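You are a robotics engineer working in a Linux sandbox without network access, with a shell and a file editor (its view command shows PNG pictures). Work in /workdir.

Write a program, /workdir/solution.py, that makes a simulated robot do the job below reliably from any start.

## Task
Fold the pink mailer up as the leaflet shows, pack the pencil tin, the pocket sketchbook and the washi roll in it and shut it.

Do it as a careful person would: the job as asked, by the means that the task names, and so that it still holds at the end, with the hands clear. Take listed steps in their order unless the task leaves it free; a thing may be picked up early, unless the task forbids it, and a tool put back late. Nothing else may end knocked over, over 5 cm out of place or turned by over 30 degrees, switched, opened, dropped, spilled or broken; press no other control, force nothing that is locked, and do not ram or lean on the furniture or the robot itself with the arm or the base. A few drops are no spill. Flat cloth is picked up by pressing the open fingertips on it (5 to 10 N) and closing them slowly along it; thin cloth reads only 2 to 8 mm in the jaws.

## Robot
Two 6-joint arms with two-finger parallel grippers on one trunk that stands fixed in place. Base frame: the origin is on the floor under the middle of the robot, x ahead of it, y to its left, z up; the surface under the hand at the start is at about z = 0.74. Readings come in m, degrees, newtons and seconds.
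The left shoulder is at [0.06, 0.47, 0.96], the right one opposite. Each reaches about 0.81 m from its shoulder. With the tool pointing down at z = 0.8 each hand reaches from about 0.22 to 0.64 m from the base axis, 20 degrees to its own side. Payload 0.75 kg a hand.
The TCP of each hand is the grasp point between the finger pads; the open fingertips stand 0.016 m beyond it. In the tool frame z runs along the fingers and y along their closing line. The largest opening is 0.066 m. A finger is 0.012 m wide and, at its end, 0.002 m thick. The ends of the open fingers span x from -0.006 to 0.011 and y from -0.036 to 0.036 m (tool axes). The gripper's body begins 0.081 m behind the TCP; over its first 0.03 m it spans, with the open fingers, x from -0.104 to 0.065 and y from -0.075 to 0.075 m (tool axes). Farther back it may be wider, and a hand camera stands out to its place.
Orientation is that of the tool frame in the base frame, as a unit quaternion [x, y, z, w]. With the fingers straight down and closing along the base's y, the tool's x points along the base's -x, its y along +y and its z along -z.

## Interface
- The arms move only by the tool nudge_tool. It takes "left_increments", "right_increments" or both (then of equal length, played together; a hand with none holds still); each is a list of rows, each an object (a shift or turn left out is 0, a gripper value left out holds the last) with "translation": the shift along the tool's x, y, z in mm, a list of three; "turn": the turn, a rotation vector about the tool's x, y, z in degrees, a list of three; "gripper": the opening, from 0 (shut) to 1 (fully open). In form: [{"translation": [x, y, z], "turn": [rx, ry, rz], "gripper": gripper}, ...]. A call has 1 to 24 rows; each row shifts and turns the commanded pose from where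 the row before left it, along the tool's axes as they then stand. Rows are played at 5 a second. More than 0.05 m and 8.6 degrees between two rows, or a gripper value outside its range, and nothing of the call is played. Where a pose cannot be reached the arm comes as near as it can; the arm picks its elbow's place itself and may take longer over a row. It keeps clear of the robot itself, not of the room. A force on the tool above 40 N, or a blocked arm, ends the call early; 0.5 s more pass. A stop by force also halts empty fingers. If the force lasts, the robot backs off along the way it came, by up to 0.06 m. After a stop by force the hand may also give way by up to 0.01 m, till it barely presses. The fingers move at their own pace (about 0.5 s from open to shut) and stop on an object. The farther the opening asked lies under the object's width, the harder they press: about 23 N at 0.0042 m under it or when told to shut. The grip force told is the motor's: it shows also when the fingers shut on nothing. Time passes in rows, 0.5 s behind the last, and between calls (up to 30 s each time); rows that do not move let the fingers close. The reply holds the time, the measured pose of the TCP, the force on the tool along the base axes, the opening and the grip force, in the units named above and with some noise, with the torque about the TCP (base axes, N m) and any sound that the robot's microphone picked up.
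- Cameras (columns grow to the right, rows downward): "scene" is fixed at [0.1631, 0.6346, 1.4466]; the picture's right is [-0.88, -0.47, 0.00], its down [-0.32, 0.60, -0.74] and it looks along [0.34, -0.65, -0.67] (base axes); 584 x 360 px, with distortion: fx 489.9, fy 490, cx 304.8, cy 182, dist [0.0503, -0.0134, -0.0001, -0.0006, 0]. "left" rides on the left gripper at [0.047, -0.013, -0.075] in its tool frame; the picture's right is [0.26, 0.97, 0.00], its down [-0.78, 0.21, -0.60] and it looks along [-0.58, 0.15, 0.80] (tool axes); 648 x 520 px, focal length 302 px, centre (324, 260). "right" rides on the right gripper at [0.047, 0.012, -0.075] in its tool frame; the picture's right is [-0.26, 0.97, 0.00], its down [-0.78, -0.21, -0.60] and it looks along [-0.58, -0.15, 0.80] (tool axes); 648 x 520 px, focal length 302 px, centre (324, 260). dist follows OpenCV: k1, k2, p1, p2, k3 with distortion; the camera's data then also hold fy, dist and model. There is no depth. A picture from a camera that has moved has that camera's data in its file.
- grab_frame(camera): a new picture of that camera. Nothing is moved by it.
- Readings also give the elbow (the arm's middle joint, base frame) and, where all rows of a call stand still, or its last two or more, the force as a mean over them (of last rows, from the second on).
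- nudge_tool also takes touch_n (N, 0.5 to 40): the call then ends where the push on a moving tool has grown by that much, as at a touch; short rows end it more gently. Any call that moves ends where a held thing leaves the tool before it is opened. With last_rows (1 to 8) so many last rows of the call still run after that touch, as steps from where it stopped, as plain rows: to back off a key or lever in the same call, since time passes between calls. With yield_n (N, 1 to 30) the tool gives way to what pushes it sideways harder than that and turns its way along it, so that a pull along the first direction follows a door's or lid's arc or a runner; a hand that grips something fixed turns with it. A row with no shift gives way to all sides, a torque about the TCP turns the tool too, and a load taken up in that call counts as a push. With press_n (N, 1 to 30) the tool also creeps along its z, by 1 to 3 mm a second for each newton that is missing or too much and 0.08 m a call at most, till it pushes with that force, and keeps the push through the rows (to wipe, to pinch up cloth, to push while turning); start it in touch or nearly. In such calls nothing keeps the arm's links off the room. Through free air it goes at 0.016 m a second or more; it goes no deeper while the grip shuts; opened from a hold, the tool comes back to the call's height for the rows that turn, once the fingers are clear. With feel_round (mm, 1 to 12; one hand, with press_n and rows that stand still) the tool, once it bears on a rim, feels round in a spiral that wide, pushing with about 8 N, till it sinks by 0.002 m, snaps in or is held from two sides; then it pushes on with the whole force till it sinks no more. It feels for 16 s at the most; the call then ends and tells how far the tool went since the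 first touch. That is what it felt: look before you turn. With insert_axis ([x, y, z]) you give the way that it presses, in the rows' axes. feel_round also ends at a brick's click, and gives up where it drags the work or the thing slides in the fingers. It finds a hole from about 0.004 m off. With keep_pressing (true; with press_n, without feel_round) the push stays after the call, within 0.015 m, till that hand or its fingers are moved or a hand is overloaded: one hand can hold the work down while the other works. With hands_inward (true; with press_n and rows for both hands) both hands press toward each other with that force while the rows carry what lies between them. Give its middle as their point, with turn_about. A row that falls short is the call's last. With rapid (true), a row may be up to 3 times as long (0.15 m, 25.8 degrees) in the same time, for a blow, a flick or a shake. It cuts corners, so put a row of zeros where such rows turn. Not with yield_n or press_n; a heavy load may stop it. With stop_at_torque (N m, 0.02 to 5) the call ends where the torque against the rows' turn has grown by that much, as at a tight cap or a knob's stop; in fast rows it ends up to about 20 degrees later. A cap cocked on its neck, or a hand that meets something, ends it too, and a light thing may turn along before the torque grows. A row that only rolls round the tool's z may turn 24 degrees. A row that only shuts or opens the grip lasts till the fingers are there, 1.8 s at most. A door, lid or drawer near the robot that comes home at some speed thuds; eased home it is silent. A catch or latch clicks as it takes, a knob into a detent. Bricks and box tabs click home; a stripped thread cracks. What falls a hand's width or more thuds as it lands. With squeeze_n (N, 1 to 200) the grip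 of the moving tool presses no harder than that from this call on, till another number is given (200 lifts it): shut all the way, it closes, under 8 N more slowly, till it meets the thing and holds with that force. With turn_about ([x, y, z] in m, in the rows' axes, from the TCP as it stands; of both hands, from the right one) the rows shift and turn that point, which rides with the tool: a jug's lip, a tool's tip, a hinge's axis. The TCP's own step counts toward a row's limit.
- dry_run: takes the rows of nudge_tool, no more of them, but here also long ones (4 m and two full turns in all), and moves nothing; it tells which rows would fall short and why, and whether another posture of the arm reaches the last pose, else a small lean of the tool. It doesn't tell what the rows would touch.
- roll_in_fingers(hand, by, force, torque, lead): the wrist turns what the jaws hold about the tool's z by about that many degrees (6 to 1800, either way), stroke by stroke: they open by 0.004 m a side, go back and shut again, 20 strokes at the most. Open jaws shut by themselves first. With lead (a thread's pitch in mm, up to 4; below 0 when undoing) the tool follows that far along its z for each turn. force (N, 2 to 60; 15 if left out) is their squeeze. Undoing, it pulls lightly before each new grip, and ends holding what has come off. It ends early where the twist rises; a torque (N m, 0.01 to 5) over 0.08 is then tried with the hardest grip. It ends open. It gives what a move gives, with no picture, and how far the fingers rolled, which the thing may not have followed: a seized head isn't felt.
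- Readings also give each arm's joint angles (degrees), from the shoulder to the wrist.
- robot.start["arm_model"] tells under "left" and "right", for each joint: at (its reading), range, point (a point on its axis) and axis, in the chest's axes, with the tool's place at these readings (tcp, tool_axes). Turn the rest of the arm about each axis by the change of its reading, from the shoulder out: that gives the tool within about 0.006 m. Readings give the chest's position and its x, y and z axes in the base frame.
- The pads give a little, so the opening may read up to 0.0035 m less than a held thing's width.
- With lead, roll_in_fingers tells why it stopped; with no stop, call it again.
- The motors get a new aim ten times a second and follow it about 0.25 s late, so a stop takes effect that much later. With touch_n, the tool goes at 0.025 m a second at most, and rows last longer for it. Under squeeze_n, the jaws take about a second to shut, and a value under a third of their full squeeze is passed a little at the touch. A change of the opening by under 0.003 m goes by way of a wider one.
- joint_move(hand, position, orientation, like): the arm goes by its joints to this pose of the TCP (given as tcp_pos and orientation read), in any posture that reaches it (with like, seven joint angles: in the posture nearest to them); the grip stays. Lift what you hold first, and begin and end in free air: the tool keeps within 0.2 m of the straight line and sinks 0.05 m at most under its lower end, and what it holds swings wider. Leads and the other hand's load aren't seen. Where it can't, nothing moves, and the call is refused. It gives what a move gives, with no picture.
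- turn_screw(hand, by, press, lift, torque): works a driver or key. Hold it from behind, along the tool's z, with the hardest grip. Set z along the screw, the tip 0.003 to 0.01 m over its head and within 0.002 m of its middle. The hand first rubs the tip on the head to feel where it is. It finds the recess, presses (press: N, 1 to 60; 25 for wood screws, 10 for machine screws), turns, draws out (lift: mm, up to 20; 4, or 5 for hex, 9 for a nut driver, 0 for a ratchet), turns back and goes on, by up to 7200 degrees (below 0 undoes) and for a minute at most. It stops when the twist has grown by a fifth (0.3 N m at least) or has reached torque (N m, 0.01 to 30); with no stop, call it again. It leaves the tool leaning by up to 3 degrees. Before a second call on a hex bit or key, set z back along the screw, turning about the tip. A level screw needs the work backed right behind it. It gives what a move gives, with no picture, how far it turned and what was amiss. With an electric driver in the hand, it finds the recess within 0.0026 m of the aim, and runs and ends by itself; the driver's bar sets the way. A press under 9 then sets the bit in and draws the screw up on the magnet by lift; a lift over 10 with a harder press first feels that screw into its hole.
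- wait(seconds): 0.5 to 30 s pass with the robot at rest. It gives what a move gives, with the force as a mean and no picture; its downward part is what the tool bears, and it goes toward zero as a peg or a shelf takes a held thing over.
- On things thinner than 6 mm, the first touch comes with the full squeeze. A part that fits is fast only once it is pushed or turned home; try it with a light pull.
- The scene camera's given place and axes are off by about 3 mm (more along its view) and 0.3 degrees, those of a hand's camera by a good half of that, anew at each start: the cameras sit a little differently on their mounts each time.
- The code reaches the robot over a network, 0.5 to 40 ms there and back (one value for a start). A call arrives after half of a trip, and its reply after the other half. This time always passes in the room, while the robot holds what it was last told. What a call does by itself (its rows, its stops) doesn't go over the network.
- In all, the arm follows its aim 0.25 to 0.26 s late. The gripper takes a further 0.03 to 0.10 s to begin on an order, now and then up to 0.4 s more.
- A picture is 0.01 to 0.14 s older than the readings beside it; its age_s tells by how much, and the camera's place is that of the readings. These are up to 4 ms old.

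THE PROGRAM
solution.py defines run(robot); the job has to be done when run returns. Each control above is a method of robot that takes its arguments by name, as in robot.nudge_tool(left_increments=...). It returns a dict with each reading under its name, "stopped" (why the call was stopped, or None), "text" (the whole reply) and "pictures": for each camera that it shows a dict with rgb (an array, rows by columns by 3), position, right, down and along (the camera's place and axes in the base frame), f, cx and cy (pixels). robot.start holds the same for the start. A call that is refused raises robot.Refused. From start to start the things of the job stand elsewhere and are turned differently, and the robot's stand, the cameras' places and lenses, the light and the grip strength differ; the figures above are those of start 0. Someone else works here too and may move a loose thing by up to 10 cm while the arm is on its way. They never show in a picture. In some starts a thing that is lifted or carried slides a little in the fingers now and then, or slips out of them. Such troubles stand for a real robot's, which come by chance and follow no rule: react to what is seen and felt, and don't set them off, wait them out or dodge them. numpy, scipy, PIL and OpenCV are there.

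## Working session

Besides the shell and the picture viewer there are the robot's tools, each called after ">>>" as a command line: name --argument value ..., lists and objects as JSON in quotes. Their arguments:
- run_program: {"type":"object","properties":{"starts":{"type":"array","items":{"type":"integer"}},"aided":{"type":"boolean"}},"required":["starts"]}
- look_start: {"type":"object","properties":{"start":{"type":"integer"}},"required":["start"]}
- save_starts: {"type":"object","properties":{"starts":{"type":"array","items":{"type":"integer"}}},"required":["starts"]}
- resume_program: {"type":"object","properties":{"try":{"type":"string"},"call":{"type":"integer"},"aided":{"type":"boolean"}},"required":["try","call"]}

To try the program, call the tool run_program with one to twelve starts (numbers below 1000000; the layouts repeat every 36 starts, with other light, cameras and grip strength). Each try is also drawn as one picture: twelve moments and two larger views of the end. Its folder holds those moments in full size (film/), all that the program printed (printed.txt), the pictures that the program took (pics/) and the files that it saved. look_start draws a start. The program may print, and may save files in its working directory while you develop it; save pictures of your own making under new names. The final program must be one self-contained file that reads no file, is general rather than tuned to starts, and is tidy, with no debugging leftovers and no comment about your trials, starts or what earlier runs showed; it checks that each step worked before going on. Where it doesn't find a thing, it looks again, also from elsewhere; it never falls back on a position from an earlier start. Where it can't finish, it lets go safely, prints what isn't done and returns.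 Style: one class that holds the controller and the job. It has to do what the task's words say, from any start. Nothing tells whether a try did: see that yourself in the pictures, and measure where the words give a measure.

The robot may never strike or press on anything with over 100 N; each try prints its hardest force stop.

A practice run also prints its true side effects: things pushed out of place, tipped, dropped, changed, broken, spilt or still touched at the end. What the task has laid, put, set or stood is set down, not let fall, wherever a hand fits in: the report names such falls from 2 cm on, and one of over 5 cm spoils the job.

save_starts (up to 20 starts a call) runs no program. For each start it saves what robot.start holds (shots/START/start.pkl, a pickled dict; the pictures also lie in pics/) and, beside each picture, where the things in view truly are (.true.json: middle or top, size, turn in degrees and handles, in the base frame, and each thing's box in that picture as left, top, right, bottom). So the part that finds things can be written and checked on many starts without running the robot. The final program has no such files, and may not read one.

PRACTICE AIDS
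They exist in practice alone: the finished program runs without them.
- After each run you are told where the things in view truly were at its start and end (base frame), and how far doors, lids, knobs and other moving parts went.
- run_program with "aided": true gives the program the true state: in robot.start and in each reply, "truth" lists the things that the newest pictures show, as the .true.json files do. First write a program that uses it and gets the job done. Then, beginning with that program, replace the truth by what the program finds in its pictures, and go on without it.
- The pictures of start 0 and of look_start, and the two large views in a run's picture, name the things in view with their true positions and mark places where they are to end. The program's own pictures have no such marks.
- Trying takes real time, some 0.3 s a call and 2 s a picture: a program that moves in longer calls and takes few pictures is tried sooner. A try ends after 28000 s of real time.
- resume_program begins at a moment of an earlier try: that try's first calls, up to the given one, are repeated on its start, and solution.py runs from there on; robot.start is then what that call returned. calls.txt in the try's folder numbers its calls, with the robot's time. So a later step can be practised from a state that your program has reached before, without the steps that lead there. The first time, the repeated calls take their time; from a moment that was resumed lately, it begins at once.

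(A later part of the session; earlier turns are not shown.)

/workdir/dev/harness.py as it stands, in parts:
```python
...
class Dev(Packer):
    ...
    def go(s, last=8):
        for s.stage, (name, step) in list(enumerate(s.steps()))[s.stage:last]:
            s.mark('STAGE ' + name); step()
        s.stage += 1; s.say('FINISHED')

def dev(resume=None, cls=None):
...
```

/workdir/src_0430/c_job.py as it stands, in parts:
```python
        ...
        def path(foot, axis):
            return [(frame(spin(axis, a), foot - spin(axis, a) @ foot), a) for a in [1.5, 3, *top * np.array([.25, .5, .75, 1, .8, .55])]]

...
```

```bash
cd /workdir; cat src/d_steps.py; cat dev/harness.py; cat o
```

```text
    # ------------------------------------------------------------ the job

    def attempt(self, what, done, action, *moved, tries=3):
        """Acts, looks and acts again till a step is done; without what, the job goes on even if it is not."""
        trouble = 'it did not hold'
        for _ in range(tries):
            if done():
                return
            self.mark(what)
            try:
                action()
                self.let_go()
            except Halt as halt:
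                trouble = halt
                self.say('TROUBLE', halt)
                self.back_off()
            self.look(*moved)
        if what and not done():
            raise Halt(f'{what}: {trouble}')

    def spot(self, wanted, fold):
        """The nearest pose, turned alike, at which the card lies on the table and keeps clear of the tray and the leaflet."""
        poses, shifts = panel_poses(fold), corners(np.arange(-150, 101, 5), np.arange(-150, 151, 5), [0])
        card = apply(wanted, thinned(np.concatenate([apply(poses[name], panel_points(name)) for name in PANELS]), 12))
        base = apply(wanted, panel_points('base'))
        shifts = shifts[(shifts @ self.ahead < self.from_leaflet(card).min() - 12) & (shifts @ self.ahead > self.front + 5 - (base @ self.ahead).min())]
        for shift in shifts[norm(shifts, axis=1).argsort()]:
            if beyond(self.tray, card[card[:, 2] < TABLE + 35] + shift).min() > 14:
                return frame(p=shift) @ wanted
        return wanted

    def place(self, x, y, yaw=-90, fold=None):
        """Slides the mailer to where both arms can work on it, with room for the creases to go as far as fold."""
        to = self.spot(planar(x, y, yaw), {**self.fold, **(fold or {})})

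        def slide():
            self.slide([self.spot(between(self.box, to, t), self.fold) for t in np.linspace(0, 1, 7)[1:-1]] + [to])

        self.say('place', to[:2, 3])
        self.attempt(None, lambda: np.less(apart(self.box, to), (12, 4)).all(), slide, *[name for name in EDGES if self.fold[name] > 9], tries=4)

    def fold_to(self, name, least, action, *moved):
        self.attempt(f'folding the {name}', lambda: self.fold[name] > least, action, name, *moved)

    def start_fold(self, name):
        self.fold_to(name, 11, lambda: self.start(name))

    def raise_walls(self):
        self.start_fold(min(('right inner wall', 'front wall', 'left inner wall'), key=lambda name: (self.box[:3, :3] @ PANELS[name].out) @ [.2, 1, 0]))
        self.place(370, -110)
        for name in 'right inner wall', 'left inner wall', 'right lid wing':
            self.start_fold(name)
        self.fold_to('back wall', 30, lambda: self.lift(
            'right', 'back wall', 'right lid wing', [(103, 196.5)], 108, [(-20, 0), (-40, 0), (-60, 0), (-60, -25)], 1.5), 'lid')
        self.place(378, -110)
        self.start_fold('front wall')
        self.fold_to('front wall', 65, lambda: self.lift(
            'right', 'front wall', 'front wall', [(24, -114.3), (44, -114.3), (62, -114.3)], 144, [(-25, 30), (-45, 30), (-60, 25)], 3, 22))
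        self.fold_to('back wall', 64, lambda: self.bend('right', 'back wall', 'lid', (175, 190), 142, [(-138, -10), (-138, 5)]), 'lid')

    def fold_ears(self):
        for end, hand in itertools.product(('front', 'back'), HANDS):
            self.fold_to(f'{hand} {end} ear', 72, lambda: self.swing(hand, end, 165), f'{end} wall')

    def roll_wall(self, hand):
        s, first, (outer, top, inner, *ears) = SIDE[hand], not self.latched, [f'{hand} {part}' for part in SIDE_WALL]
        spots = [(-20 * s, 0), (-40 * s, 0), (0, 0)] if first else [(-81 * s, 0, 66)]

        def roll():
            if first:
                self.brace(OTHER[hand])
                if self.fold['lid'] > -30:
                    self.open_lid(hand, -100)
                self.look('lid', 'front wall', 'back wall')
            self.roll_over(hand)
            self.seat(hand, first)

        self.fold_to(outer, 35, lambda: self.lift(hand, outer, inner, [(214 * s, -20)], 100, spots, 1.5, 16), top, inner)
        if first:
            self.place(345, -50, fold={'back wall': 85, 'lid': -90})
        self.attempt(f'locking the {hand} wall', lambda: self.fold[outer] > 82 and self.fold[top] + self.fold[inner] > 160, roll, outer, top, inner)
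        self.fold.update(zip((outer, top, inner, *ears), (90, 82, 98, 90, 90)))
        self.latched.append(hand)
        self.place(340, 0)

    def is_packed(self, name):
        pose, size = self.places[name]
        return beyond(Place(self.box @ frame(p=3 * Y), (132, 94)), outline_points(self.places[name])).max() < 0

    def pack_things(self):
        for name in THINGS:
            self.mark(name)
            for _ in range(7):
                self.find(name)
                if self.is_packed(name):
                    break
                try:
                    self.pack(name)
                except Halt as halt:
                    self.say('TROUBLE', halt)
                    self.back_off()
            else:
                raise Halt(f'packing the {name}')
            self.packed.append(name)
        self.look()

    def fold_lid_flaps(self):
        def fold():
            self.hold_lid('left')
            if self.fold['tuck flap'] < 50:
                self.bend('right', 'tuck flap', 'tuck flap', [243], 140)
            self.fold_wing('right')
            self.fold_wing('left')

        self.attempt('folding the lid\'s flaps', lambda: self.fold['tuck flap'] > 50 and min(self.fold[name] for name in LID[2:]) > 78, fold, *LID)

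    def shut(self):
        def close():
            self.lower_lid('right')
            self.look('lid')
            self.tuck('right')

        self.place(350, 0, -94)
        self.attempt('shutting the lid', lambda: self.fold['back wall'] + self.fold['lid'] > 175, close, 'lid', 'tuck flap', tries=1)

    def steps(self):
        return [('find the mailer and the things', self.prepare), ('raise the front and back walls', self.raise_walls),
                ('fold the ears in', self.fold_ears), ('roll the left wall over', lambda: self.roll_wall('left')),
                ('roll the right wall over', lambda: self.roll_wall('right')), ('pack the things', self.pack_things),
                ('fold the lid\'s wings and flap', self.fold_lid_flaps), ('shut the lid', self.shut)]

    def prepare(self):
        self.find_mailer()
        self.survey(self.calibrate())
import sys, pickle, traceback, time, os, glob
sys.path.insert(0, '/workdir/dev')
PARTS = sorted(f for f in os.listdir('/workdir/src') if f.endswith('.py'))
SOURCE = '\n'.join(open('/workdir/src/' + f).read() for f in PARTS)
open(f'/tmp/joined{os.getpid()}.py', 'w').write(SOURCE); os.replace(f'/tmp/joined{os.getpid()}.py', '/tmp/joined.py')
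exec(compile(SOURCE, '/tmp/joined.py', 'exec'))
cv2.setNumThreads(1)
np.set_printoptions(precision=1, suppress=True, linewidth=200)
def ab(k): return ''.join(w[0] for w in k.split()).upper()
def mm(T): T = T.copy(); T[:3, 3] *= 1000; return T

class Counting:
    def __init__(s, robot, dev): s.r, s.dev, s.start, s.Refused = robot, dev, robot.start, getattr(robot, 'Refused', Exception)
    def __getattr__(s, k):
        def call(**a):
            o = getattr(s.r, k)(**a); d = s.dev; d.n += 1
            for l in o.get('text', '').split('\n'):
                if k != 'grab_frame' and (':' not in l[:22] and 'joints allow' not in l and 'stopped' not in l or 'sound' in l or 'heard' in l): d.say('NOTE', l[:160])
            if o.get('stopped'): d.say('STOP', o['stopped'][11:85])
            if k != 'grab_frame':
                d.now = o
                for h in HANDS:
                    if h + '_increments' in a: d.say('.', h[0], len(a[h + '_increments']), 'F', np.array(o[h + '_force']), 'ask', d.force[h], 'tip', apply(inv(d.box) @ d.pose(h), TIP), 'miss', d.miss(h), 'gap', d.opening(h), 'bias', d.bias[h][:3])
            else:
                t = {t['name'].replace('pink mailer ', ''): t for t in o.get('truth', [])}
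                d.truth = t if a['camera'] == 'scene' else {**d.truth, **t}
                pic = dict(o['pictures'][a['camera']]); pic['rgb'] = cv2.imencode('.png', pic['rgb'])[1]
                pickle.dump(dict(n=d.n, cam=a['camera'], pic=pic, truth=t, state=d.state(),
                                 now={k: v for k, v in d.now.items() if k not in ('pictures', 'truth', 'text')}), d.log); d.log.flush()
            return o
        return call

def true_state(truth, fold):
    fold = {**fold, **{k: t['now'] for k, t in truth.items() if k in CREASES}}
    m = truth.get('pink mailer')
    if not m: return fold, None
    A, B, yaw = [[0, 0]], [np.array(m['centre'][:2]) * 1000], m['yaw']
    for k, t in truth.items():
        if k in CREASES and PANELS[k].parent == 'base':
            A.append(PANELS[k].hinge[:2]); B.append(np.array(t['pivot'][:2]) * 1000)
    A, B = np.array(A), np.array(B); a, b = A - A.mean(0), B - B.mean(0)
    if len(A) > 3: yaw += np.clip(wrap(np.degrees(np.arctan2((a[:, 0] * b[:, 1] - a[:, 1] * b[:, 0]).sum(), (a * b).sum())) - yaw), -.5, .5)
    return fold, planar(*(B.mean(0) - spin(Z, yaw)[:2, :2] @ A.mean(0)), yaw)

class Dev(Packer):
    def __init__(s, robot, resume=None):
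        s.n, s.log, s.f, s.t0, s.truth, s.stage, s.O = 0, open('log.pkls', 'wb'), open('out.txt', 'w', buffering=1), time.time(), {}, 0, np.eye(4)
        super().__init__(Counting(robot, s))
        if resume: s.__dict__.update(pickle.load(open(glob.glob(f'/workdir/runs/{resume[0]}*')[0] + f'/state{resume[1]}.pkl', 'rb')))
    def state(s): return {k: v for k, v in s.__dict__.items() if k not in ('robot', 'now', 'log', 'f', 't0', 'truth', 'seen')}
    def say(s, *a): print(s.n, *[round(float(x), 1) if isinstance(x, float) else str(x)[:40] if isinstance(x, Halt) and 'stopped' in str(x) else x for x in a], file=s.f)
    def mark(s, name=''):
        pickle.dump(s.state(), open(f'state{s.n}.pkl', 'wb')); s.say('MARK', name or '', f'{time.time() - s.t0:.0f}s cpu{time.process_time():.0f}')
    def peek(s, *cams):
        s.truth = {}
        for c in cams or ['scene']: s.robot.grab_frame(camera=c)
        fold, box = true_state(s.truth, s.fold)
        D = inv(s.box) @ s.O @ box if box is not None else np.eye(4)
        return ' '.join(f'{ab(k)}={v:.0f}' for k, v in fold.items() if abs(v - s.fold[k]) > 1.4) + f' | {D[0, 3]:.0f} {D[1, 3]:.0f} {heading(D[:, 0]):.1f} t{s.truth.get("pink mailer", {}).get("tilt")}'
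    def survey(s, shots):
        super().survey(shots)
        _, box = true_state({t['name'].replace('pink mailer ', ''): t for t in s.robot.start.get('truth', [])}, s.fold)
        if box is not None: s.O = s.box @ inv(box); s.say('frame', s.box[:2, 3] - box[:2, 3], heading(s.O[:, 0]))
        s.say('survey', heading(s.ahead), s.front, s.rear, s.tray.pose[:2, 3], heading(s.tray.pose[:, 0]))
    def checked(s, fit, moved):
        fold, box = true_state(s.truth, fit.fold)
        a, n = sum(fit.found.values()); D = inv(s.box) @ fit.box
        text = ' '.join(f'{ab(k)}={v:.0f}' + (f'(!{fold[k]:.0f})' if abs(v - fold[k]) > 3 else '') for k, v in fit.fold.items()
                        if k in moved or abs(v - s.fold[k]) > 3 or abs(v - fold[k]) > 3)
        if box is not None:
            E = inv(s.O @ box) @ fit.box; text += f' err {E[0, 3]:.1f} {E[1, 3]:.1f} {heading(E[:, 0]):.1f}' + (f' TILT {s.truth["pink mailer"]["tilt"]}' if s.truth['pink mailer']['tilt'] > 1 else '')
        s.say('LOOK', f'{a:.0f}/{n:.0f} ({fit.box[0, 3]:.0f},{fit.box[1, 3]:.0f},{heading(fit.box[:, 0]):.0f}) d({D[0, 3]:.0f},{D[1, 3]:.0f},{heading(D[:, 0]):.0f})', text)
    def go(s, last=8):
        for s.stage, (name, step) in list(enumerate(s.steps()))[s.stage:last]:
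            s.mark('STAGE ' + name); step()
        s.stage += 1; s.say('FINISHED')

def dev(resume=None, cls=None):
    def deco(f):
        def run(robot):
            d = (cls or Dev)(robot, resume)
            try: f(d)
            except Halt as e: d.say('HALT', e)
            except Exception: d.say('\n'.join(l[:150] for l in traceback.format_exc().split('\n') if '^^' not in l)[-700:])
            d.mark('end')
        return run
    return deco

def read_log(run):
    f, out = open(glob.glob(f'/workdir/runs/{run}*')[0] + '/log.pkls', 'rb'), []
    try:
        while True: out.append(pickle.load(f))
    except (EOFError, pickle.UnpicklingError): return out
def picture(e): return dict(e['pic'], rgb=cv2.imdecode(e['pic']['rgb'], 1))
#!/bin/bash
# o run [from to] : log without routine lines; with a range everything
d=$(ls -d /workdir/runs/${1}* | tail -1)
if [ -n "$2" ]; then awk -v a=$2 -v b=$3 '$1>=a && $1<=b' $d/out.txt; else grep -v -E '^[0-9]+ (\.|travel|tool|room|measure|nip|closed|plan|hold|find) ' $d/out.txt; fi | sed 's/array//g; s/np.float64//g; s/  */ /g; s/\[ /[/g; s/ cpu[0-9]*//'
```

```bash
cd /workdir; cat src/a_vision.py
```

```text
# ---------------------------------------------------------------- pictures

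Shot = namedtuple('Shot', 'camera joints pose lens colour')
PINK = np.array([0, 1, .7], np.float32)
CAMERAS = ('scene', *HANDS)
GRID = corners(np.arange(-100, 900, 4), np.arange(-700, 700, 4), [TABLE]).reshape(250, 350, 3)


def develop(camera, picture, joints, table):
    """A picture without distortion, as the logarithms of green, of red over green and of blue over green, less the table's.

    What the black arms hide is not a number.
    """
    lens = np.array([[picture['f'], 0, picture['cx'] - .5], [0, picture.get('fy', picture['f']), picture['cy'] - .5], [0, 0, 1]])
    rgb = cv2.undistort(picture['rgb'], lens, np.array(picture['dist'])) if 'dist' in picture else picture['rgb']
    red, green, blue = np.log(rgb.astype(np.float32) + 8).transpose(2, 0, 1)
    colour = np.dstack([green, red - green, blue - green]) - np.float32(table)
    smooth, size = cv2.blur(colour, (3, 3)), 5 if camera == 'scene' else 11
    light, redder, bluer = smooth.transpose(2, 0, 1)
    black = np.uint8((light < -1.05) & (np.abs(redder) < .2) & (bluer < .3) | (light + np.maximum(redder, bluer).clip(0) < -1.7))
    black = cv2.morphologyEx(cv2.morphologyEx(black, cv2.MORPH_OPEN, np.ones((size, size))), cv2.MORPH_CLOSE, np.ones((15, 15)))
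    colour[cv2.dilate(black, np.ones((5, 5))) > 0] = np.nan
    pose = frame(np.array([picture[axis] for axis in ('right', 'down', 'along')]).T, np.array(picture['position']) * 1000)
    return Shot(camera, joints, pose, lens, colour)


def project(shot, points):
    seen = (points - shot.pose[:3, 3]) @ (shot.pose[:3, :3] @ shot.lens.T)
    return seen[..., :2] / np.maximum(seen[..., 2:], 1)


def sample(image, pixels):
    return cv2.remap(image, np.float32(pixels), None, cv2.INTER_LINEAR, borderValue=(np.nan,) * 4)


def vote(measure, middle, width):
    """1 well over the middle, -1 well under it and 0 where nothing is seen."""
    return np.nan_to_num(np.clip((measure - middle) / width, -1, 1))


def pinkness(colour):
    return vote(colour @ PINK, .19, .08)


def find_blank(shots):
    """The pose at which the flat blank best covers the pink seen on the table, and the share of it that was seen."""
    votes = np.clip(sum(pinkness(sample(shot.colour, project(shot, GRID))) for shot in shots), -1, 1)
    best = -np.inf, None
    for yaw in range(-180, 180, 4):
        mask = np.zeros((151, 151), np.float32)
        for panel in PANELS.values():
            cv2.fillConvexPoly(mask, np.int32(panel.outline @ spin(Z, yaw)[1::-1, :2].T * 4 + 75 * 16), 1, shift=4)
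        scores = cv2.filter2D(votes, -1, 2 * mask - cv2.dilate(mask, np.ones((9, 9))), borderType=cv2.BORDER_CONSTANT)
        x, y, _ = GRID.reshape(-1, 3)[scores.argmax()]
        best = max(best, (scores.max() / mask.sum(), planar(x, y, yaw)), key=lambda pair: pair[0])
    return best


def covered(shot, votes, polygons):
    """The sum of the votes, in a picture of half the size, that convex polygons cover."""
    mask = np.zeros(votes.shape, np.uint8)
    pixels = np.int32(np.clip(project(shot, np.concatenate(polygons)) * 8 - 4, -1e5, 1e5))
    for end, polygon in zip(itertools.accumulate(map(len, polygons)), polygons):
        cv2.fillConvexPoly(mask, cv2.convexHull(pixels[end - len(polygon):end]), 1, shift=4)
    return cv2.mean(votes, mask)[0] * cv2.countNonZero(mask)


def halved(votes):
    return cv2.resize(votes, None, fx=.5, fy=.5, interpolation=cv2.INTER_AREA)


def search(score, start, spreads):
    """Climbs a score along one parameter after the other, at first in wide steps; it costs to leave the start."""
    x, best = np.array(start, float), score(np.array(start, float))
    for steps in (-2, -1.5, -1, -.5, .5, 1, 1.5, 2), (-1, -.5, -.25, .25, .5, 1), (-.25, -.1, .1, .25), (-.1, .1):
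        for i in np.flatnonzero(spreads):
            trials = x + np.outer(steps, np.eye(len(x))[i] * spreads[i])
            scores = [score(trial) - (((trial - start) / (spreads + 1e-9)) ** 2).sum() for trial in trials]
            if max(scores) > best:
                x, best = trials[np.argmax(scores)], max(scores)
    return x


def card_edges():
    """Points along the panels' outlines: the point, the way out, the panel's number, and that of the crease there or 0."""
    names, edges = list(PANELS), []
    for number, (name, panel) in enumerate(PANELS.items()):
        joined = [(k, ConvexHull(other.outline).equations) for k, (key, other) in enumerate(PANELS.items())
                  if other.parent == name or key == panel.parent]
        for a, b in zip(panel.outline, np.roll(panel.outline, -1, 0)):
            out = unit((a - b)[::-1] * [1, -1])
            out *= np.sign(out @ (a - panel.outline.mean(0)))
            for point in np.linspace(a, b, int(norm(a - b) / 5) + 2)[1:-1]:
                crease = [max(k, number) for k, sides in joined if (sides @ [*(point + out * .2), 1]).max() < 0]
                edges.append((*point, CARD / 2, *out, 0, number, max(crease, default=0)))
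    edges = np.array(edges)
    lineage = np.eye(len(names))
    for number, name in enumerate(CREASES, 1):
        lineage[number] += lineage[names.index(PANELS[name].parent)]
    return edges[:, :3], edges[:, 3:6], edges[:, 6].astype(int), edges[:, 7].astype(int), lineage[:, 1:]


EDGE_POINT, EDGE_OUT, EDGE_PANEL, EDGE_CREASE, LINEAGE = card_edges()
SIDES = [ConvexHull(panel.outline).equations for panel in PANELS.values()]


def seen_edges(eye, poses, angles):
    """The edge points of the panels' faces that an eye sees, with their ways out and along, and their panels' numbers."""
    eyes = apply(inv(poses), eye[None])[:, 0]
    facing = np.sign(eyes[EDGE_PANEL, 2] - CARD / 2)
    bend = np.r_[90, angles][EDGE_CREASE] * facing * (EDGE_CREASE > 0)
    inset = CARD / 2 * np.tan(np.radians(np.clip(bend, 0, 130) / 2))
    local = EDGE_POINT + np.outer(facing * CARD / 2, Z) - EDGE_OUT * inset[:, None]
    R = poses[EDGE_PANEL, :3, :3]
    points, out, along = [np.einsum('nij,nj->ni', R, v) for v in (local, EDGE_OUT, np.cross(Z, EDGE_OUT))]
    points += poses[EDGE_PANEL, :3, 3]
    ray = eyes[EDGE_PANEL] - local
    seen = ((EDGE_CREASE == 0) | (np.abs(bend) > 30)) & (np.abs(ray[:, 2]) > .12 * norm(ray, axis=1))
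    for number, (there, origin, sides) in enumerate(zip(apply(inv(poses), points - out), eyes, SIDES)):
        share = (CARD / 2 - there[:, 2]) / (origin[2] - there[:, 2])
        crossing = there[:, :2] + (origin[:2] - there[:, :2]) * share[:, None]
        seen &= (EDGE_PANEL == number) | (share < 0) | (share > 1) | ((crossing @ sides[:, :2].T + sides[:, 2]).max(1) > 2)
    return points[seen], out[seen], along[seen], EDGE_PANEL[seen]


def edge_misses(shot, points, out, along, reach):
    """For edge points, how many pixels farther out the pink face ends, how sure that is, and pixels gained by a shift."""
    pixels = project(shot, points)
    tangent = project(shot, points + along) - pixels
    tangent /= norm(tangent, axis=1, keepdims=True) + 1e-9
    normal = tangent[:, ::-1] * [1, -1]
    normal *= np.sign(((project(shot, points + out) - pixels) * normal).sum(1, keepdims=True))
    steps = np.arange(-reach - 1.5, reach + 2, .5)
    lines = pixels[:, None] + normal[:, None] * steps[:, None]
    profile = sum(sample(shot.colour, lines + tangent[:, None] * side) for side in (-1.5, 0, 1.5)) / 3
    pink, light, steps = profile @ PINK, profile[..., 0], steps[3:-3]
    strength = np.clip(pink[:, :-6] - pink[:, 6:], 0, .45) / .3 + np.minimum(np.abs(light[:, :-6] - light[:, 6:]), .6) / .5
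    strength = np.nan_to_num(strength) * (pink[:, :-6] > .2)
    best = (strength * np.exp(-.7 * (steps / reach) ** 2)).argmax(1)
    peak = strength[np.arange(len(best)), best]
    sharp = np.nan_to_num(np.clip(pink[:, 2:-4] - pink[:, 4:-2], 0, 1) / .3 + np.abs(light[:, 2:-4] - light[:, 4:-2]) / .7) ** 2
    sharp *= np.abs(steps - steps[best, None]) < 1.6
    misses = sharp @ steps / (sharp.sum(1) + 1e-9)
    sure = np.where(np.isfinite(pink).all(1), np.clip(peak * 2 - .5, 0, 1), np.nan)
    gain = ((project(shot, points[:, None] + np.eye(3)) - pixels[:, None]) * normal[:, None]).sum(2)
    return misses, sure, gain


def nudged(T, step):
    """A pose turned about its own origin and shifted, in base axes."""
    return frame(spin(step[:3], 1) @ T[:3, :3], T[:3, 3] + step[3:])


def twists(axes, points):
    """The motion for a degree about each axis through its point."""
    return np.radians(np.c_[axes, np.cross(points, axes)])


def free_twists(T):
    return np.r_[twists(np.eye(3), T[:3, 3]), np.eye(6)[3:]]


Fit = namedtuple('Fit', 'box fold shots information found')
HINGES = np.array([PANELS[name].hinge for name in CREASES]), np.cross([PANELS[name].out for name in CREASES], Z)


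def fit_edges(shots, box, fold, spreads, reaches):
    """Fits the box's turn and place, the creases and the cameras' poses to the edges in the pictures.

    spreads tells how far each of these may be off. found gives, by panel, the edge points that agree and those in view.
    """
    x, first = np.zeros(len(spreads)), 3 + len(CREASES)
    for reach in *reaches, None:
        here = nudged(box, np.r_[0, 0, x[:3], 0])
        angles = np.array([fold[name] for name in CREASES]) + x[3:first]
        moved = [shot._replace(pose=nudged(shot.pose, step)) for shot, step in zip(shots, x[first:].reshape(-1, 6))]
        if reach is None:
            return Fit(here, dict(zip(CREASES, angles)), moved, information, dict(zip(PANELS, found.T)))
        poses = here @ np.array(list(panel_poses(dict(zip(CREASES, angles))).values()))
        hinges = twists(np.einsum('nij,nj->ni', poses[1:, :3, :3], HINGES[1]), apply(poses[1:], HINGES[0][:, None])[:, 0])
        rows = []
        for number, shot in enumerate(moved):
            points, out, along, panels = seen_edges(shot.pose[:3, 3], poses, angles)
            misses, sure, gain = edge_misses(shot, points, out, along, reach)
            wrench, slopes = np.c_[np.cross(points, gain), gain], np.zeros((len(points), len(x)))
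            slopes[:, :3], slopes[:, 3:first] = wrench @ free_twists(here)[2:5].T, wrench @ hinges.T * LINEAGE[panels]
            slopes[:, first + 6 * number:][:, :6] = -wrench @ free_twists(shot.pose).T
            rows.append([part[np.isfinite(sure)] for part in (slopes, misses, sure, panels)])
        slopes, misses, sure, panels = map(np.concatenate, zip(*rows))
        step, prior = np.zeros(len(x)), np.diag(1 / spreads ** 2)
        for scale in reach, reach / 2.5, reach / 4:
            weights = sure / (1 + ((misses - slopes @ step) / scale) ** 2) ** 2 / max(1.5, reach / 4) ** 2
            information = slopes.T * weights @ slopes
            step = np.linalg.solve(information + prior, slopes.T @ (weights * misses) - prior @ x)
        x += step
        agree = (sure > .3) & (np.abs(misses - slopes @ step) < 1.5)
        found = np.array([np.bincount(panels, counted, len(PANELS)) for counted in (agree, None)])


def fit_outline(shots, box, fold, spreads):
    """The box's pose and crease angles at which the card best covers the pink in the pictures."""
    votes = [halved(pinkness(shot.colour)) for shot in shots]
    outlines = [np.c_[panel.outline, np.full(len(panel.outline), CARD / 2)] for panel in PANELS.values()]

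    def state(x):
        return nudged(box, np.r_[0, 0, x[:3], 0]), {name: fold[name] + by for name, by in zip(CREASES, x[3:])}

    def score(x):
        here, angles = state(x)
        polygons = [apply(here @ T, outline) for T, outline in zip(panel_poses(angles).values(), outlines)]
        return sum(covered(shot, own, polygons) for shot, own in zip(shots, votes)) / 15

    return state(search(score, np.zeros(len(spreads)), spreads))


def find_table_edge(shots, near):
    """The way from the table's front edge to its back, and how far along that way the edge lies."""
    colours = [sample(shot.colour, project(shot, GRID)) for shot in shots]
    votes = sum(vote(-norm(colour * [.1, 1, 1], axis=2), -.11, .03) * (pinkness(colour) < 0) for colour in colours)
    close = norm(GRID - near, axis=2) < 400
    votes, points, best = np.clip(votes, -1, 1)[close], GRID[close] - near, (-np.inf,)
    for angle in range(-60, 61, 2):
        ahead = spin(Z, angle) @ X
        counts = np.histogram(points @ ahead, 60, (-240, 0), weights=votes)[0]
        steps = np.correlate(counts, np.repeat([-1, 1], 8))
        best = max(best, (steps.max(), angle, near @ ahead - 208 + 4 * steps.argmax()))
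    return spin(Z, best[1]) @ X, best[2]


# ---------------------------------------------------------------- the things to pack

Thing = namedtuple('Thing', 'size spot has_colour')  # the jaws close across the first measure; the spot is in the box
THINGS = {'pencil tin': Thing((34, 72, 16), (-29, 0), lambda red, blue: (blue - red > .5) & (blue > .25)),
          'pocket sketchbook': Thing((50, 38, 17), (21, 27), lambda red, blue: (red < -.12) & (blue < .05)),
          'washi roll': Thing((44, 44, 16), (21, -18), lambda red, blue: (red > .45) & (blue < -.45) & (red - blue > 1.15))}
Place = namedtuple('Place', 'pose size')
TRAY, TRAY_FLOOR = (140, 240, 10), 6


def outline_points(place):
    """Points round the top of a block."""
    ring = np.array([(-1, -1, 2), (1, -1, 2), (1, 1, 2), (-1, 1, 2), (-1, -1, 2)]) * place.size / 2
    return apply(place.pose, np.concatenate([np.linspace(a, b, int(norm(a - b) / 8) + 2) for a, b in zip(ring, ring[1:])]))


def beyond(place, points):
    """How far points lie outside a block, seen from above."""
    return (np.abs((points - place.pose[:3, 3]) @ place.pose[:3, :2]) - np.array(place.size[:2]) / 2).max(-1)


def on_level(shot, pixels, z):
    rays = np.c_[pixels, np.ones(len(pixels))] @ inv(shot.lens).T @ shot.pose[:3, :3].T
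    return shot.pose[:3, 3] + rays * (z - shot.pose[2, 3]) / np.minimum(rays[:, 2:], -.1)


def find_thing(shot, name, floor):
    """The patch of a thing's colour that is most like one of its faces: the misfit, and the thing's place."""
    light, red, blue = cv2.blur(shot.colour, (3, 3)).transpose(2, 0, 1)
    (a, b, c), _, has_colour = THINGS[name]
    mask, best = has_colour(red, blue), (np.inf, None)
    count, labels, stats, _ = cv2.connectedComponentsWithStats(cv2.morphologyEx(np.uint8(mask), cv2.MORPH_CLOSE, np.ones((9, 9))))
    for label in 1 + np.flatnonzero(stats[1:, 4] > 30):
        patch = mask & (labels == label)
        pixels = np.argwhere(patch & (light > np.percentile(light[patch], 60) - .4))[:, ::-1]
        level = floor(on_level(shot, pixels, TABLE + c).mean(0))
        for size, unlikely in ((a, b, c), 0), ((c, b, a), 4), ((c, a, b), 6):
            middle, sides, yaw = cv2.minAreaRect(np.float32(on_level(shot, pixels, level + size[2])[:, :2]))
            for turn, seen in (0, sides), (90, sides[::-1]):
                misfit = np.abs(np.subtract(seen, size[:2])).sum() + unlikely
                if misfit < best[0] and norm(np.subtract(middle, (400, 0))) < 600:
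                    best = misfit, Place(planar(*middle, yaw + turn, level), size)
    return best


def find_tray(shots, middle):
    """The wooden tray round a point."""
    votes = [halved(vote(shot.colour @ np.float32([0, 1, -1]), .2, .06) * (pinkness(shot.colour) < 0) - (pinkness(shot.colour) > 0))
             for shot in shots]

    def tray(x):
        return Place(planar(*middle[:2] + x[1:], x[0]), TRAY)

    def score(x):
        return sum(covered(shot, own, [outline_points(tray(x))]) for shot, own in zip(shots, votes)) / 15

    return tray(search(score, np.zeros(3), np.array([45, 20, 20])))
```

```bash
cd /workdir; cat src/b_sight.py; cat dev/feas.py; cat dev/show.py; cat > solution.py <<'E'
import sys; sys.path.insert(0,'/workdir/dev')
from harness import *
run=dev()(lambda s: s.go(3))
E
```

```text
    # ------------------------------------------------------------ seeing

    def raw_shot(self, camera, picture=None):
        picture = picture or self.robot.grab_frame(camera=camera)['pictures'][camera]
        return develop(camera, picture, self.joints(camera) if camera in HANDS else None, self.table_colour[camera])

    def calibrated(self, shot):
        arm = self.correction(shot.camera, shot.joints, self.offsets[shot.camera]) if shot.camera in HANDS else np.eye(4)
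        return shot._replace(pose=arm @ shot.pose @ self.mount[shot.camera])

    def shot(self, camera):
        return self.calibrated(self.raw_shot(camera))

    def viewpoints(self, hand, targets, azimuths, tilts, distances):
        """Free poses, in the order given, in which the hand's camera sees a target beyond the fingers, and their joint angles."""
        eye = self.eye[hand]
        ray = aim(eye[:3, :3] @ [0, -.42, 1], Y)
        poses = []
        for target, tilt, distance, azimuth, roll in itertools.product(targets, tilts, distances, azimuths, range(0, 360, 45)):
            R = aim(pointing(azimuth, tilt), spin(Z, roll) @ Y) @ ray.T
            poses.append(frame(R, target - pointing(azimuth, tilt) * distance - R @ eye[:3, 3]))
        poses = np.array(poses)
        poses = poses[self.reach(hand, poses, OPEN) > 7]
        return poses, inverse(hand, self.box @ poses)

    def view(self, hand, target, azimuths, tilts, distances):
        """Takes the hand's camera to where it sees a point of the box frame."""
        poses, q = self.viewpoints(hand, [target], azimuths, tilts, distances)
        cloud = thinned(self.obstacles(), 14)
        if self.holding:
            cloud = np.r_[cloud, self.arm_points(self.holding, self.here(self.holding))]
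        effort = np.abs(q - self.joints(hand)).max(1) + np.abs(q[:, 5]) / 3 + np.arange(len(q))
        for pose in poses[effort.argsort()]:
            if hand_distance(pose, OPEN, cloud) > 22:
                w = Way(pose, OPEN, np.zeros(3), {})
                self.make_way(hand, [w])
                return self.travel(hand, w)
        self.travel(hand, self.parked(hand))

    def find_mailer(self):
        shots = [self.raw_shot(camera, self.now['pictures'][camera]) for camera in CAMERAS]
        self.eye = {shot.camera: inv(self.reading(shot.camera)) @ shot.pose for shot in shots[1:]}
        for aside in None, 0, -120:
            if aside is not None:
                for hand in HANDS:
                    self.travel(hand, shifted(self.parked(hand), Y * aside * -SIDE[hand]))
                shots = list(map(self.raw_shot, CAMERAS))
            share, box = find_blank(shots)
            if share > .7:
                self.box = box
                self.rear = apply(box, EDGE_POINT)[:, 0].max()
                return
        raise Halt('the flat mailer was not found')

    def measure(self, camera):
        """A picture of the flat blank, and the camera's true pose from it if the blank's edges fit."""
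        shot, still = self.raw_shot(camera), np.full(len(CREASES), 1e-3)
        seen, _ = fit_outline([shot], self.box, self.fold, np.r_[5, 25, 25, still * 0])
        fit = fit_edges([shot._replace(pose=self.box @ inv(seen) @ shot.pose)], self.box, self.fold,
                        np.r_[still[:3], still, [4] * 3, [25] * 3], (24, 16, 10, 6, 4, 3, 3)[3 * (camera == 'scene'):])
        agree, in_view = sum(fit.found.values())
        self.say('measure', camera, agree, in_view)
        if agree < max(70, .7 * in_view):
            return []
        around = sample(shot.colour, project(fit.shots[0], apply(self.box, EDGE_POINT + EDGE_OUT * 30))[None])[0]
        around = around[norm(around * [.2, 1, 1], axis=1) < .16]
        table = np.median(around, 0) * .7 if len(around) > 20 else np.zeros(3)
        self.table_colour[camera] += table
        spread = inv(fit.information[-6:, -6:]) + np.diag([.03] * 3 + [.2] * 3) ** 2
        return [(shot._replace(colour=shot.colour - table), fit.shots[0].pose, np.linalg.cholesky(inv(spread)).T)]

    def calibrate(self):
        """Looks at the flat blank from several postures and finds the errors of the joints' readings and of the cameras' places."""
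        views = []
        for hand in HANDS:
            self.travel(OTHER[hand], self.parked(OTHER[hand]))
            targets = [np.array([x, y, 0]) for x, y in ((0, 40), (-70, 0), (70, 0), (0, 130))]
            poses, q = self.viewpoints(hand, targets, range(0, 360, 40), (15, 32), (250, 300))
            scaled, good = q / [25, 25, 30, 50, 25, 120], 0
            novelty = 2 - norm(scaled - np.median(scaled, 0), axis=1)
            for number in range(8):
                best = novelty.argmax()
                novelty = np.minimum(novelty if number else np.inf, norm(scaled - scaled[best], axis=1))
                self.travel(hand, Way(poses[best], OPEN, np.zeros(3), {}))
                views += self.measure(hand)
                if sum(shot.camera == hand for shot, *_ in views) == 4:
                    break
            else:
                raise Halt(f'the {hand} camera does not see the mailer')
            self.travel(hand, self.parked(hand))
        views += self.measure('scene')
        start = self.box
        spreads = np.r_[[1.2, .3, .3, 2, 2, 2] * 2, .3, .3, .3, 3, 3, 5, [.17, .17, .17, 1.5, 1.5, 2] * 2, 5, 30, 30]

        def misfit(x):
            values = x * spreads
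            self.offsets = dict(zip(HANDS, values[:12].reshape(2, 6)))
            self.mount = {camera: nudged(np.eye(4), step) for camera, step in zip(CAMERAS, values[12:30].reshape(3, 6))}
            self.box = nudged(start, np.r_[0, 0, values[30:], 0])
            poses = [start @ inv(self.box) @ self.calibrated(shot).pose for shot, *_ in views]
            return np.concatenate([x] + [weight @ np.r_[rotvec(seen[:3, :3] @ T[:3, :3].T), seen[:3, 3] - T[:3, 3]]
                                         for T, (_, seen, weight) in zip(poses, views)])

        before = dict(self.offsets)
        chi = misfit(least_squares(misfit, np.zeros(len(spreads)), loss='soft_l1', f_scale=3, ftol=1e-4).x)
        self.say('calibrated', (chi ** 2).sum(), len(chi), *self.offsets.values())
        for hand in HANDS:
            self.goal[hand] = forward(hand, inverse(hand, self.goal[hand]) + self.offsets[hand] - before[hand])
        return [self.calibrated(shot) for shot, *_ in views]

    def survey(self, shots):
        """Finds the table's edge, the things and their tray; the leaflet stands somewhere behind the blank."""
        self.ahead, self.front = find_table_edge(shots, self.box[:3, 3])
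        self.rear = (apply(self.box, EDGE_POINT) @ self.ahead).max() + 10
        for name in THINGS:
            shots.append(self.find(name, shots))
        middle = np.mean([place.pose[:3, 3] for place in self.places.values()], 0)
        self.tray = find_tray(shots[-4:], middle)

    def floor(self, point):
        """The height of what a thing at this point lies on."""
        if beyond(Place(self.box, (150, 100)), point) < 0:
            return TABLE + CARD
        return TABLE + TRAY_FLOOR * (not self.tray or beyond(self.tray, point) < 8)

    def find(self, name, shots=(), hand='left'):
        """Finds a thing from straight above; it is sought where other pictures show its colour, then all over the table."""
        hints = sorted((find_thing(shot, name, self.floor) for shot in [*shots, self.shot('scene')]), key=lambda pair: pair[0])
        points = [place.pose[:3, 3] for misfit, place in hints[:1] if misfit < 25]
        points += [place.pose[:3, 3] for place in (self.places.get(name), self.tray) if place]
        points += [self.box[:3, 3]] + [np.array([x, y, TABLE]) for y in (300, 100, -100) for x in (330, 500)]
        for number in range(12):
            if not points:
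                break
            point = points.pop(0)
            self.view(hand, apply(inv(self.box), point), (0, 90, 180, 270) if number % 2 else (45, 135, 225, 315), (6, 18, 30), (230, 280, 190))
            shot = self.shot(hand)
            misfit, place = find_thing(shot, name, self.floor)
            self.say('find', name, misfit, place and place.pose[:3, 3], place and place.size)
            if misfit < 40 and norm(place.pose[:2, 3] - point[:2]) > 45:
                points.insert(0, place.pose[:3, 3])
            elif misfit < 12:
                self.places[name] = place
                return shot
        raise Halt(f'the {name} was not found')

    def look(self, *moved):
        """Measures where the mailer is and how far its creases are folded; the moved ones may be far off."""
        fixed = [f'{side} {part}' for side in self.latched for part in SIDE_WALL]
        creases = np.array([.3 if name in fixed else 16 if name in moved else 1.5 if abs(self.fold[name]) < 3 else 4 for name in CREASES])
        for azimuths in (25, 0, 50), (-20, 60, -45):
            for hand in HANDS:
                if hand != self.holding:
                    self.view(hand, np.array([0, 25, 40]), [90 + SIDE[hand] * (90 - a) for a in azimuths], (35, 44, 53, 25), (310, 360, 420))
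            shots = list(map(self.shot, CAMERAS))
            box, fold = fit_outline(shots, self.box, self.fold, np.r_[4, 10, 10, creases * (creases > 3)])
            play = [[.05] * 3 + [.3] * 3 if camera == 'scene' else [.4] * 3 + [2] * 3 if camera == self.holding else [.15] * 3 + [.7] * 3
                    for camera in CAMERAS]
            fit = fit_edges(shots, box, fold, np.r_[3, 8, 8, creases, np.ravel(play)], (8, 6, 4, 3, 3))
            agree, in_view = sum(fit.found.values())
            self.checked(fit, moved)
            self.box, self.fold = fit.box, fit.fold
            if agree > max(100, .5 * in_view):
                return
            creases = creases * 2
        raise Halt('the mailer is not seen as it should be')
from fake import *
import multiprocessing as mp
class F(Off):
    def say(s,*a):
        if a[0]=='room': s.rooms.append(a[3])
        if a[0]=='plan': s.rooms.append(a[2])
        if a[0] in('hold','seat'): s.rooms.append(a[1])
        if a[0]=='nip': s.rooms.append(a[2])
    def explain(s,*a): pass
    def mark(s): pass
    def travel(s,hand,to): s.goal[hand]=s.box@to.pose; s.gap[hand]=to.gap
    def move(s,paths,*a,**k):
        for h,w in paths.items(): s.goal[h]=s.box@w[-1].pose; s.gap[h]=w[-1].gap
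    def settle(s,*a): pass
    def opening(s,h): return 60
    def route(s,hand,name,contacts,others):
        r=super().route(hand,name,contacts,others); s.rooms.append(s.reach(hand,r,0).min()); return r
P=dict(LIW=20,RIW=20,RLW=18)
E=dict(P,FW=69,BW=62,LFE=85,LBE=85,RFE=85,RBE=85)
def left(s):
    s.brace('right'); s.open_lid('left',-100); s.set(L=-45)
    s.roll_over('left'); s.seat('left',True)
def right(s):
    s.lift('right','right outer wall','right inner wall',[(214,-20)],100,[(-81,0,66)],1.5,16); s.set(ROW=48,RWT=3)
    s.roll_over('right'); s.seat('right',False)
def lid(s):
    s.hold_lid('left'); s.bend('right','tuck flap','tuck flap',[243],140); s.fold_wing('right'); s.fold_wing('left')
def close(s):
    s.lower_lid('right'); s.set(L=21); s.tuck('right')
LW=dict(E,FW=83,BW=83,L=-45,LOW=90,LWT=84,LIW=96,LFE=90,LBE=90,RFE=90,RBE=90)
RW=dict(LW,ROW=90,RWT=80,RIW=100)
ST={'nipL':({},lambda s:s.start('left inner wall')),
 'nipR':({},lambda s:s.start('right inner wall')),
 'nipW':({},lambda s:s.start('right lid wing')),
 'back1':(P,lambda s:s.lift('right','back wall','right lid wing',[(103,196.5)],108,[(-20,0),(-40,0),(-60,0),(-60,-25)],1.5)),
 'nipF':(dict(P,BW=55),lambda s:s.start('front wall')),
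 'front':(dict(P,BW=55,FW=18),lambda s:s.lift('right','front wall','front wall',[(24,-114.3),(44,-114.3),(62,-114.3)],144,[(-25,30),(-45,30),(-60,25)],3,22)),
 'back2':(dict(P,BW=38,L=6,FW=72),lambda s:s.bend('right','back wall','lid',(175,190),142,[(-138,-10),(-138,5)])),
 **{'ear'+h[0]+e[0]:(dict(P,BW=75,FW=75),lambda s,h=h,e=e:s.swing(h,e,165)) for h in HANDS for e in('front','back')},
 'liftL':(E,lambda s:s.lift('left','left outer wall','left inner wall',[(-214,-20)],100,[(20,0),(40,0),(0,0)],1.5,16)),'left':(dict(E,LOW=48,LWT=3),left),'right':(LW,right),'lid':(RW,lid),'close':(dict(RW,LLW=95,RLW=90,TF=70),close)}
def one(a):
    name,p=a; s=F(planar(*p),**ST[name][0]); s.rooms=[]; t=time.time()
    try: ST[name][1](s); e=''
    except Halt as x: e='X'
    return ','.join('%.0f'%r for r in s.rooms)+e, time.time()-t
if __name__=='__main__':
    names=sys.argv[1].split(','); poses=eval(sys.argv[2])
    with mp.Pool(2) as pool: R=pool.map(one,[(n,p) for p in poses for n in names],1)
    print(names,['%.1f'%np.mean([r[1] for r in R[i::len(names)]]) for i in range(len(names))])
    for i,p in enumerate(poses): print(*p,':',' | '.join(r[0] for r in R[i*len(names):][:len(names)]))
from vis import *
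# show.py RUN cols scale n,n,n [o] : o = overlay the state that followed
log=read_log(sys.argv[1])
ns=[int(x) for x in sys.argv[4].split(',')] if sys.argv[4]!='all' else [r['n'] for r in log]
rs=[r for r in log if r['n'] in ns]
ims=[np.ascontiguousarray(picture(r)['rgb'][:,:,::-1]) for r in rs]
montage(ims,int(sys.argv[2]),'/workdir/view/a.png',float(sys.argv[3]),[f"{r['n']} {r['cam']}" for r in rs])
if len(sys.argv)>5: print(' '.join(f"{r['n']}{r['cam'][0]}" for r in log))
```

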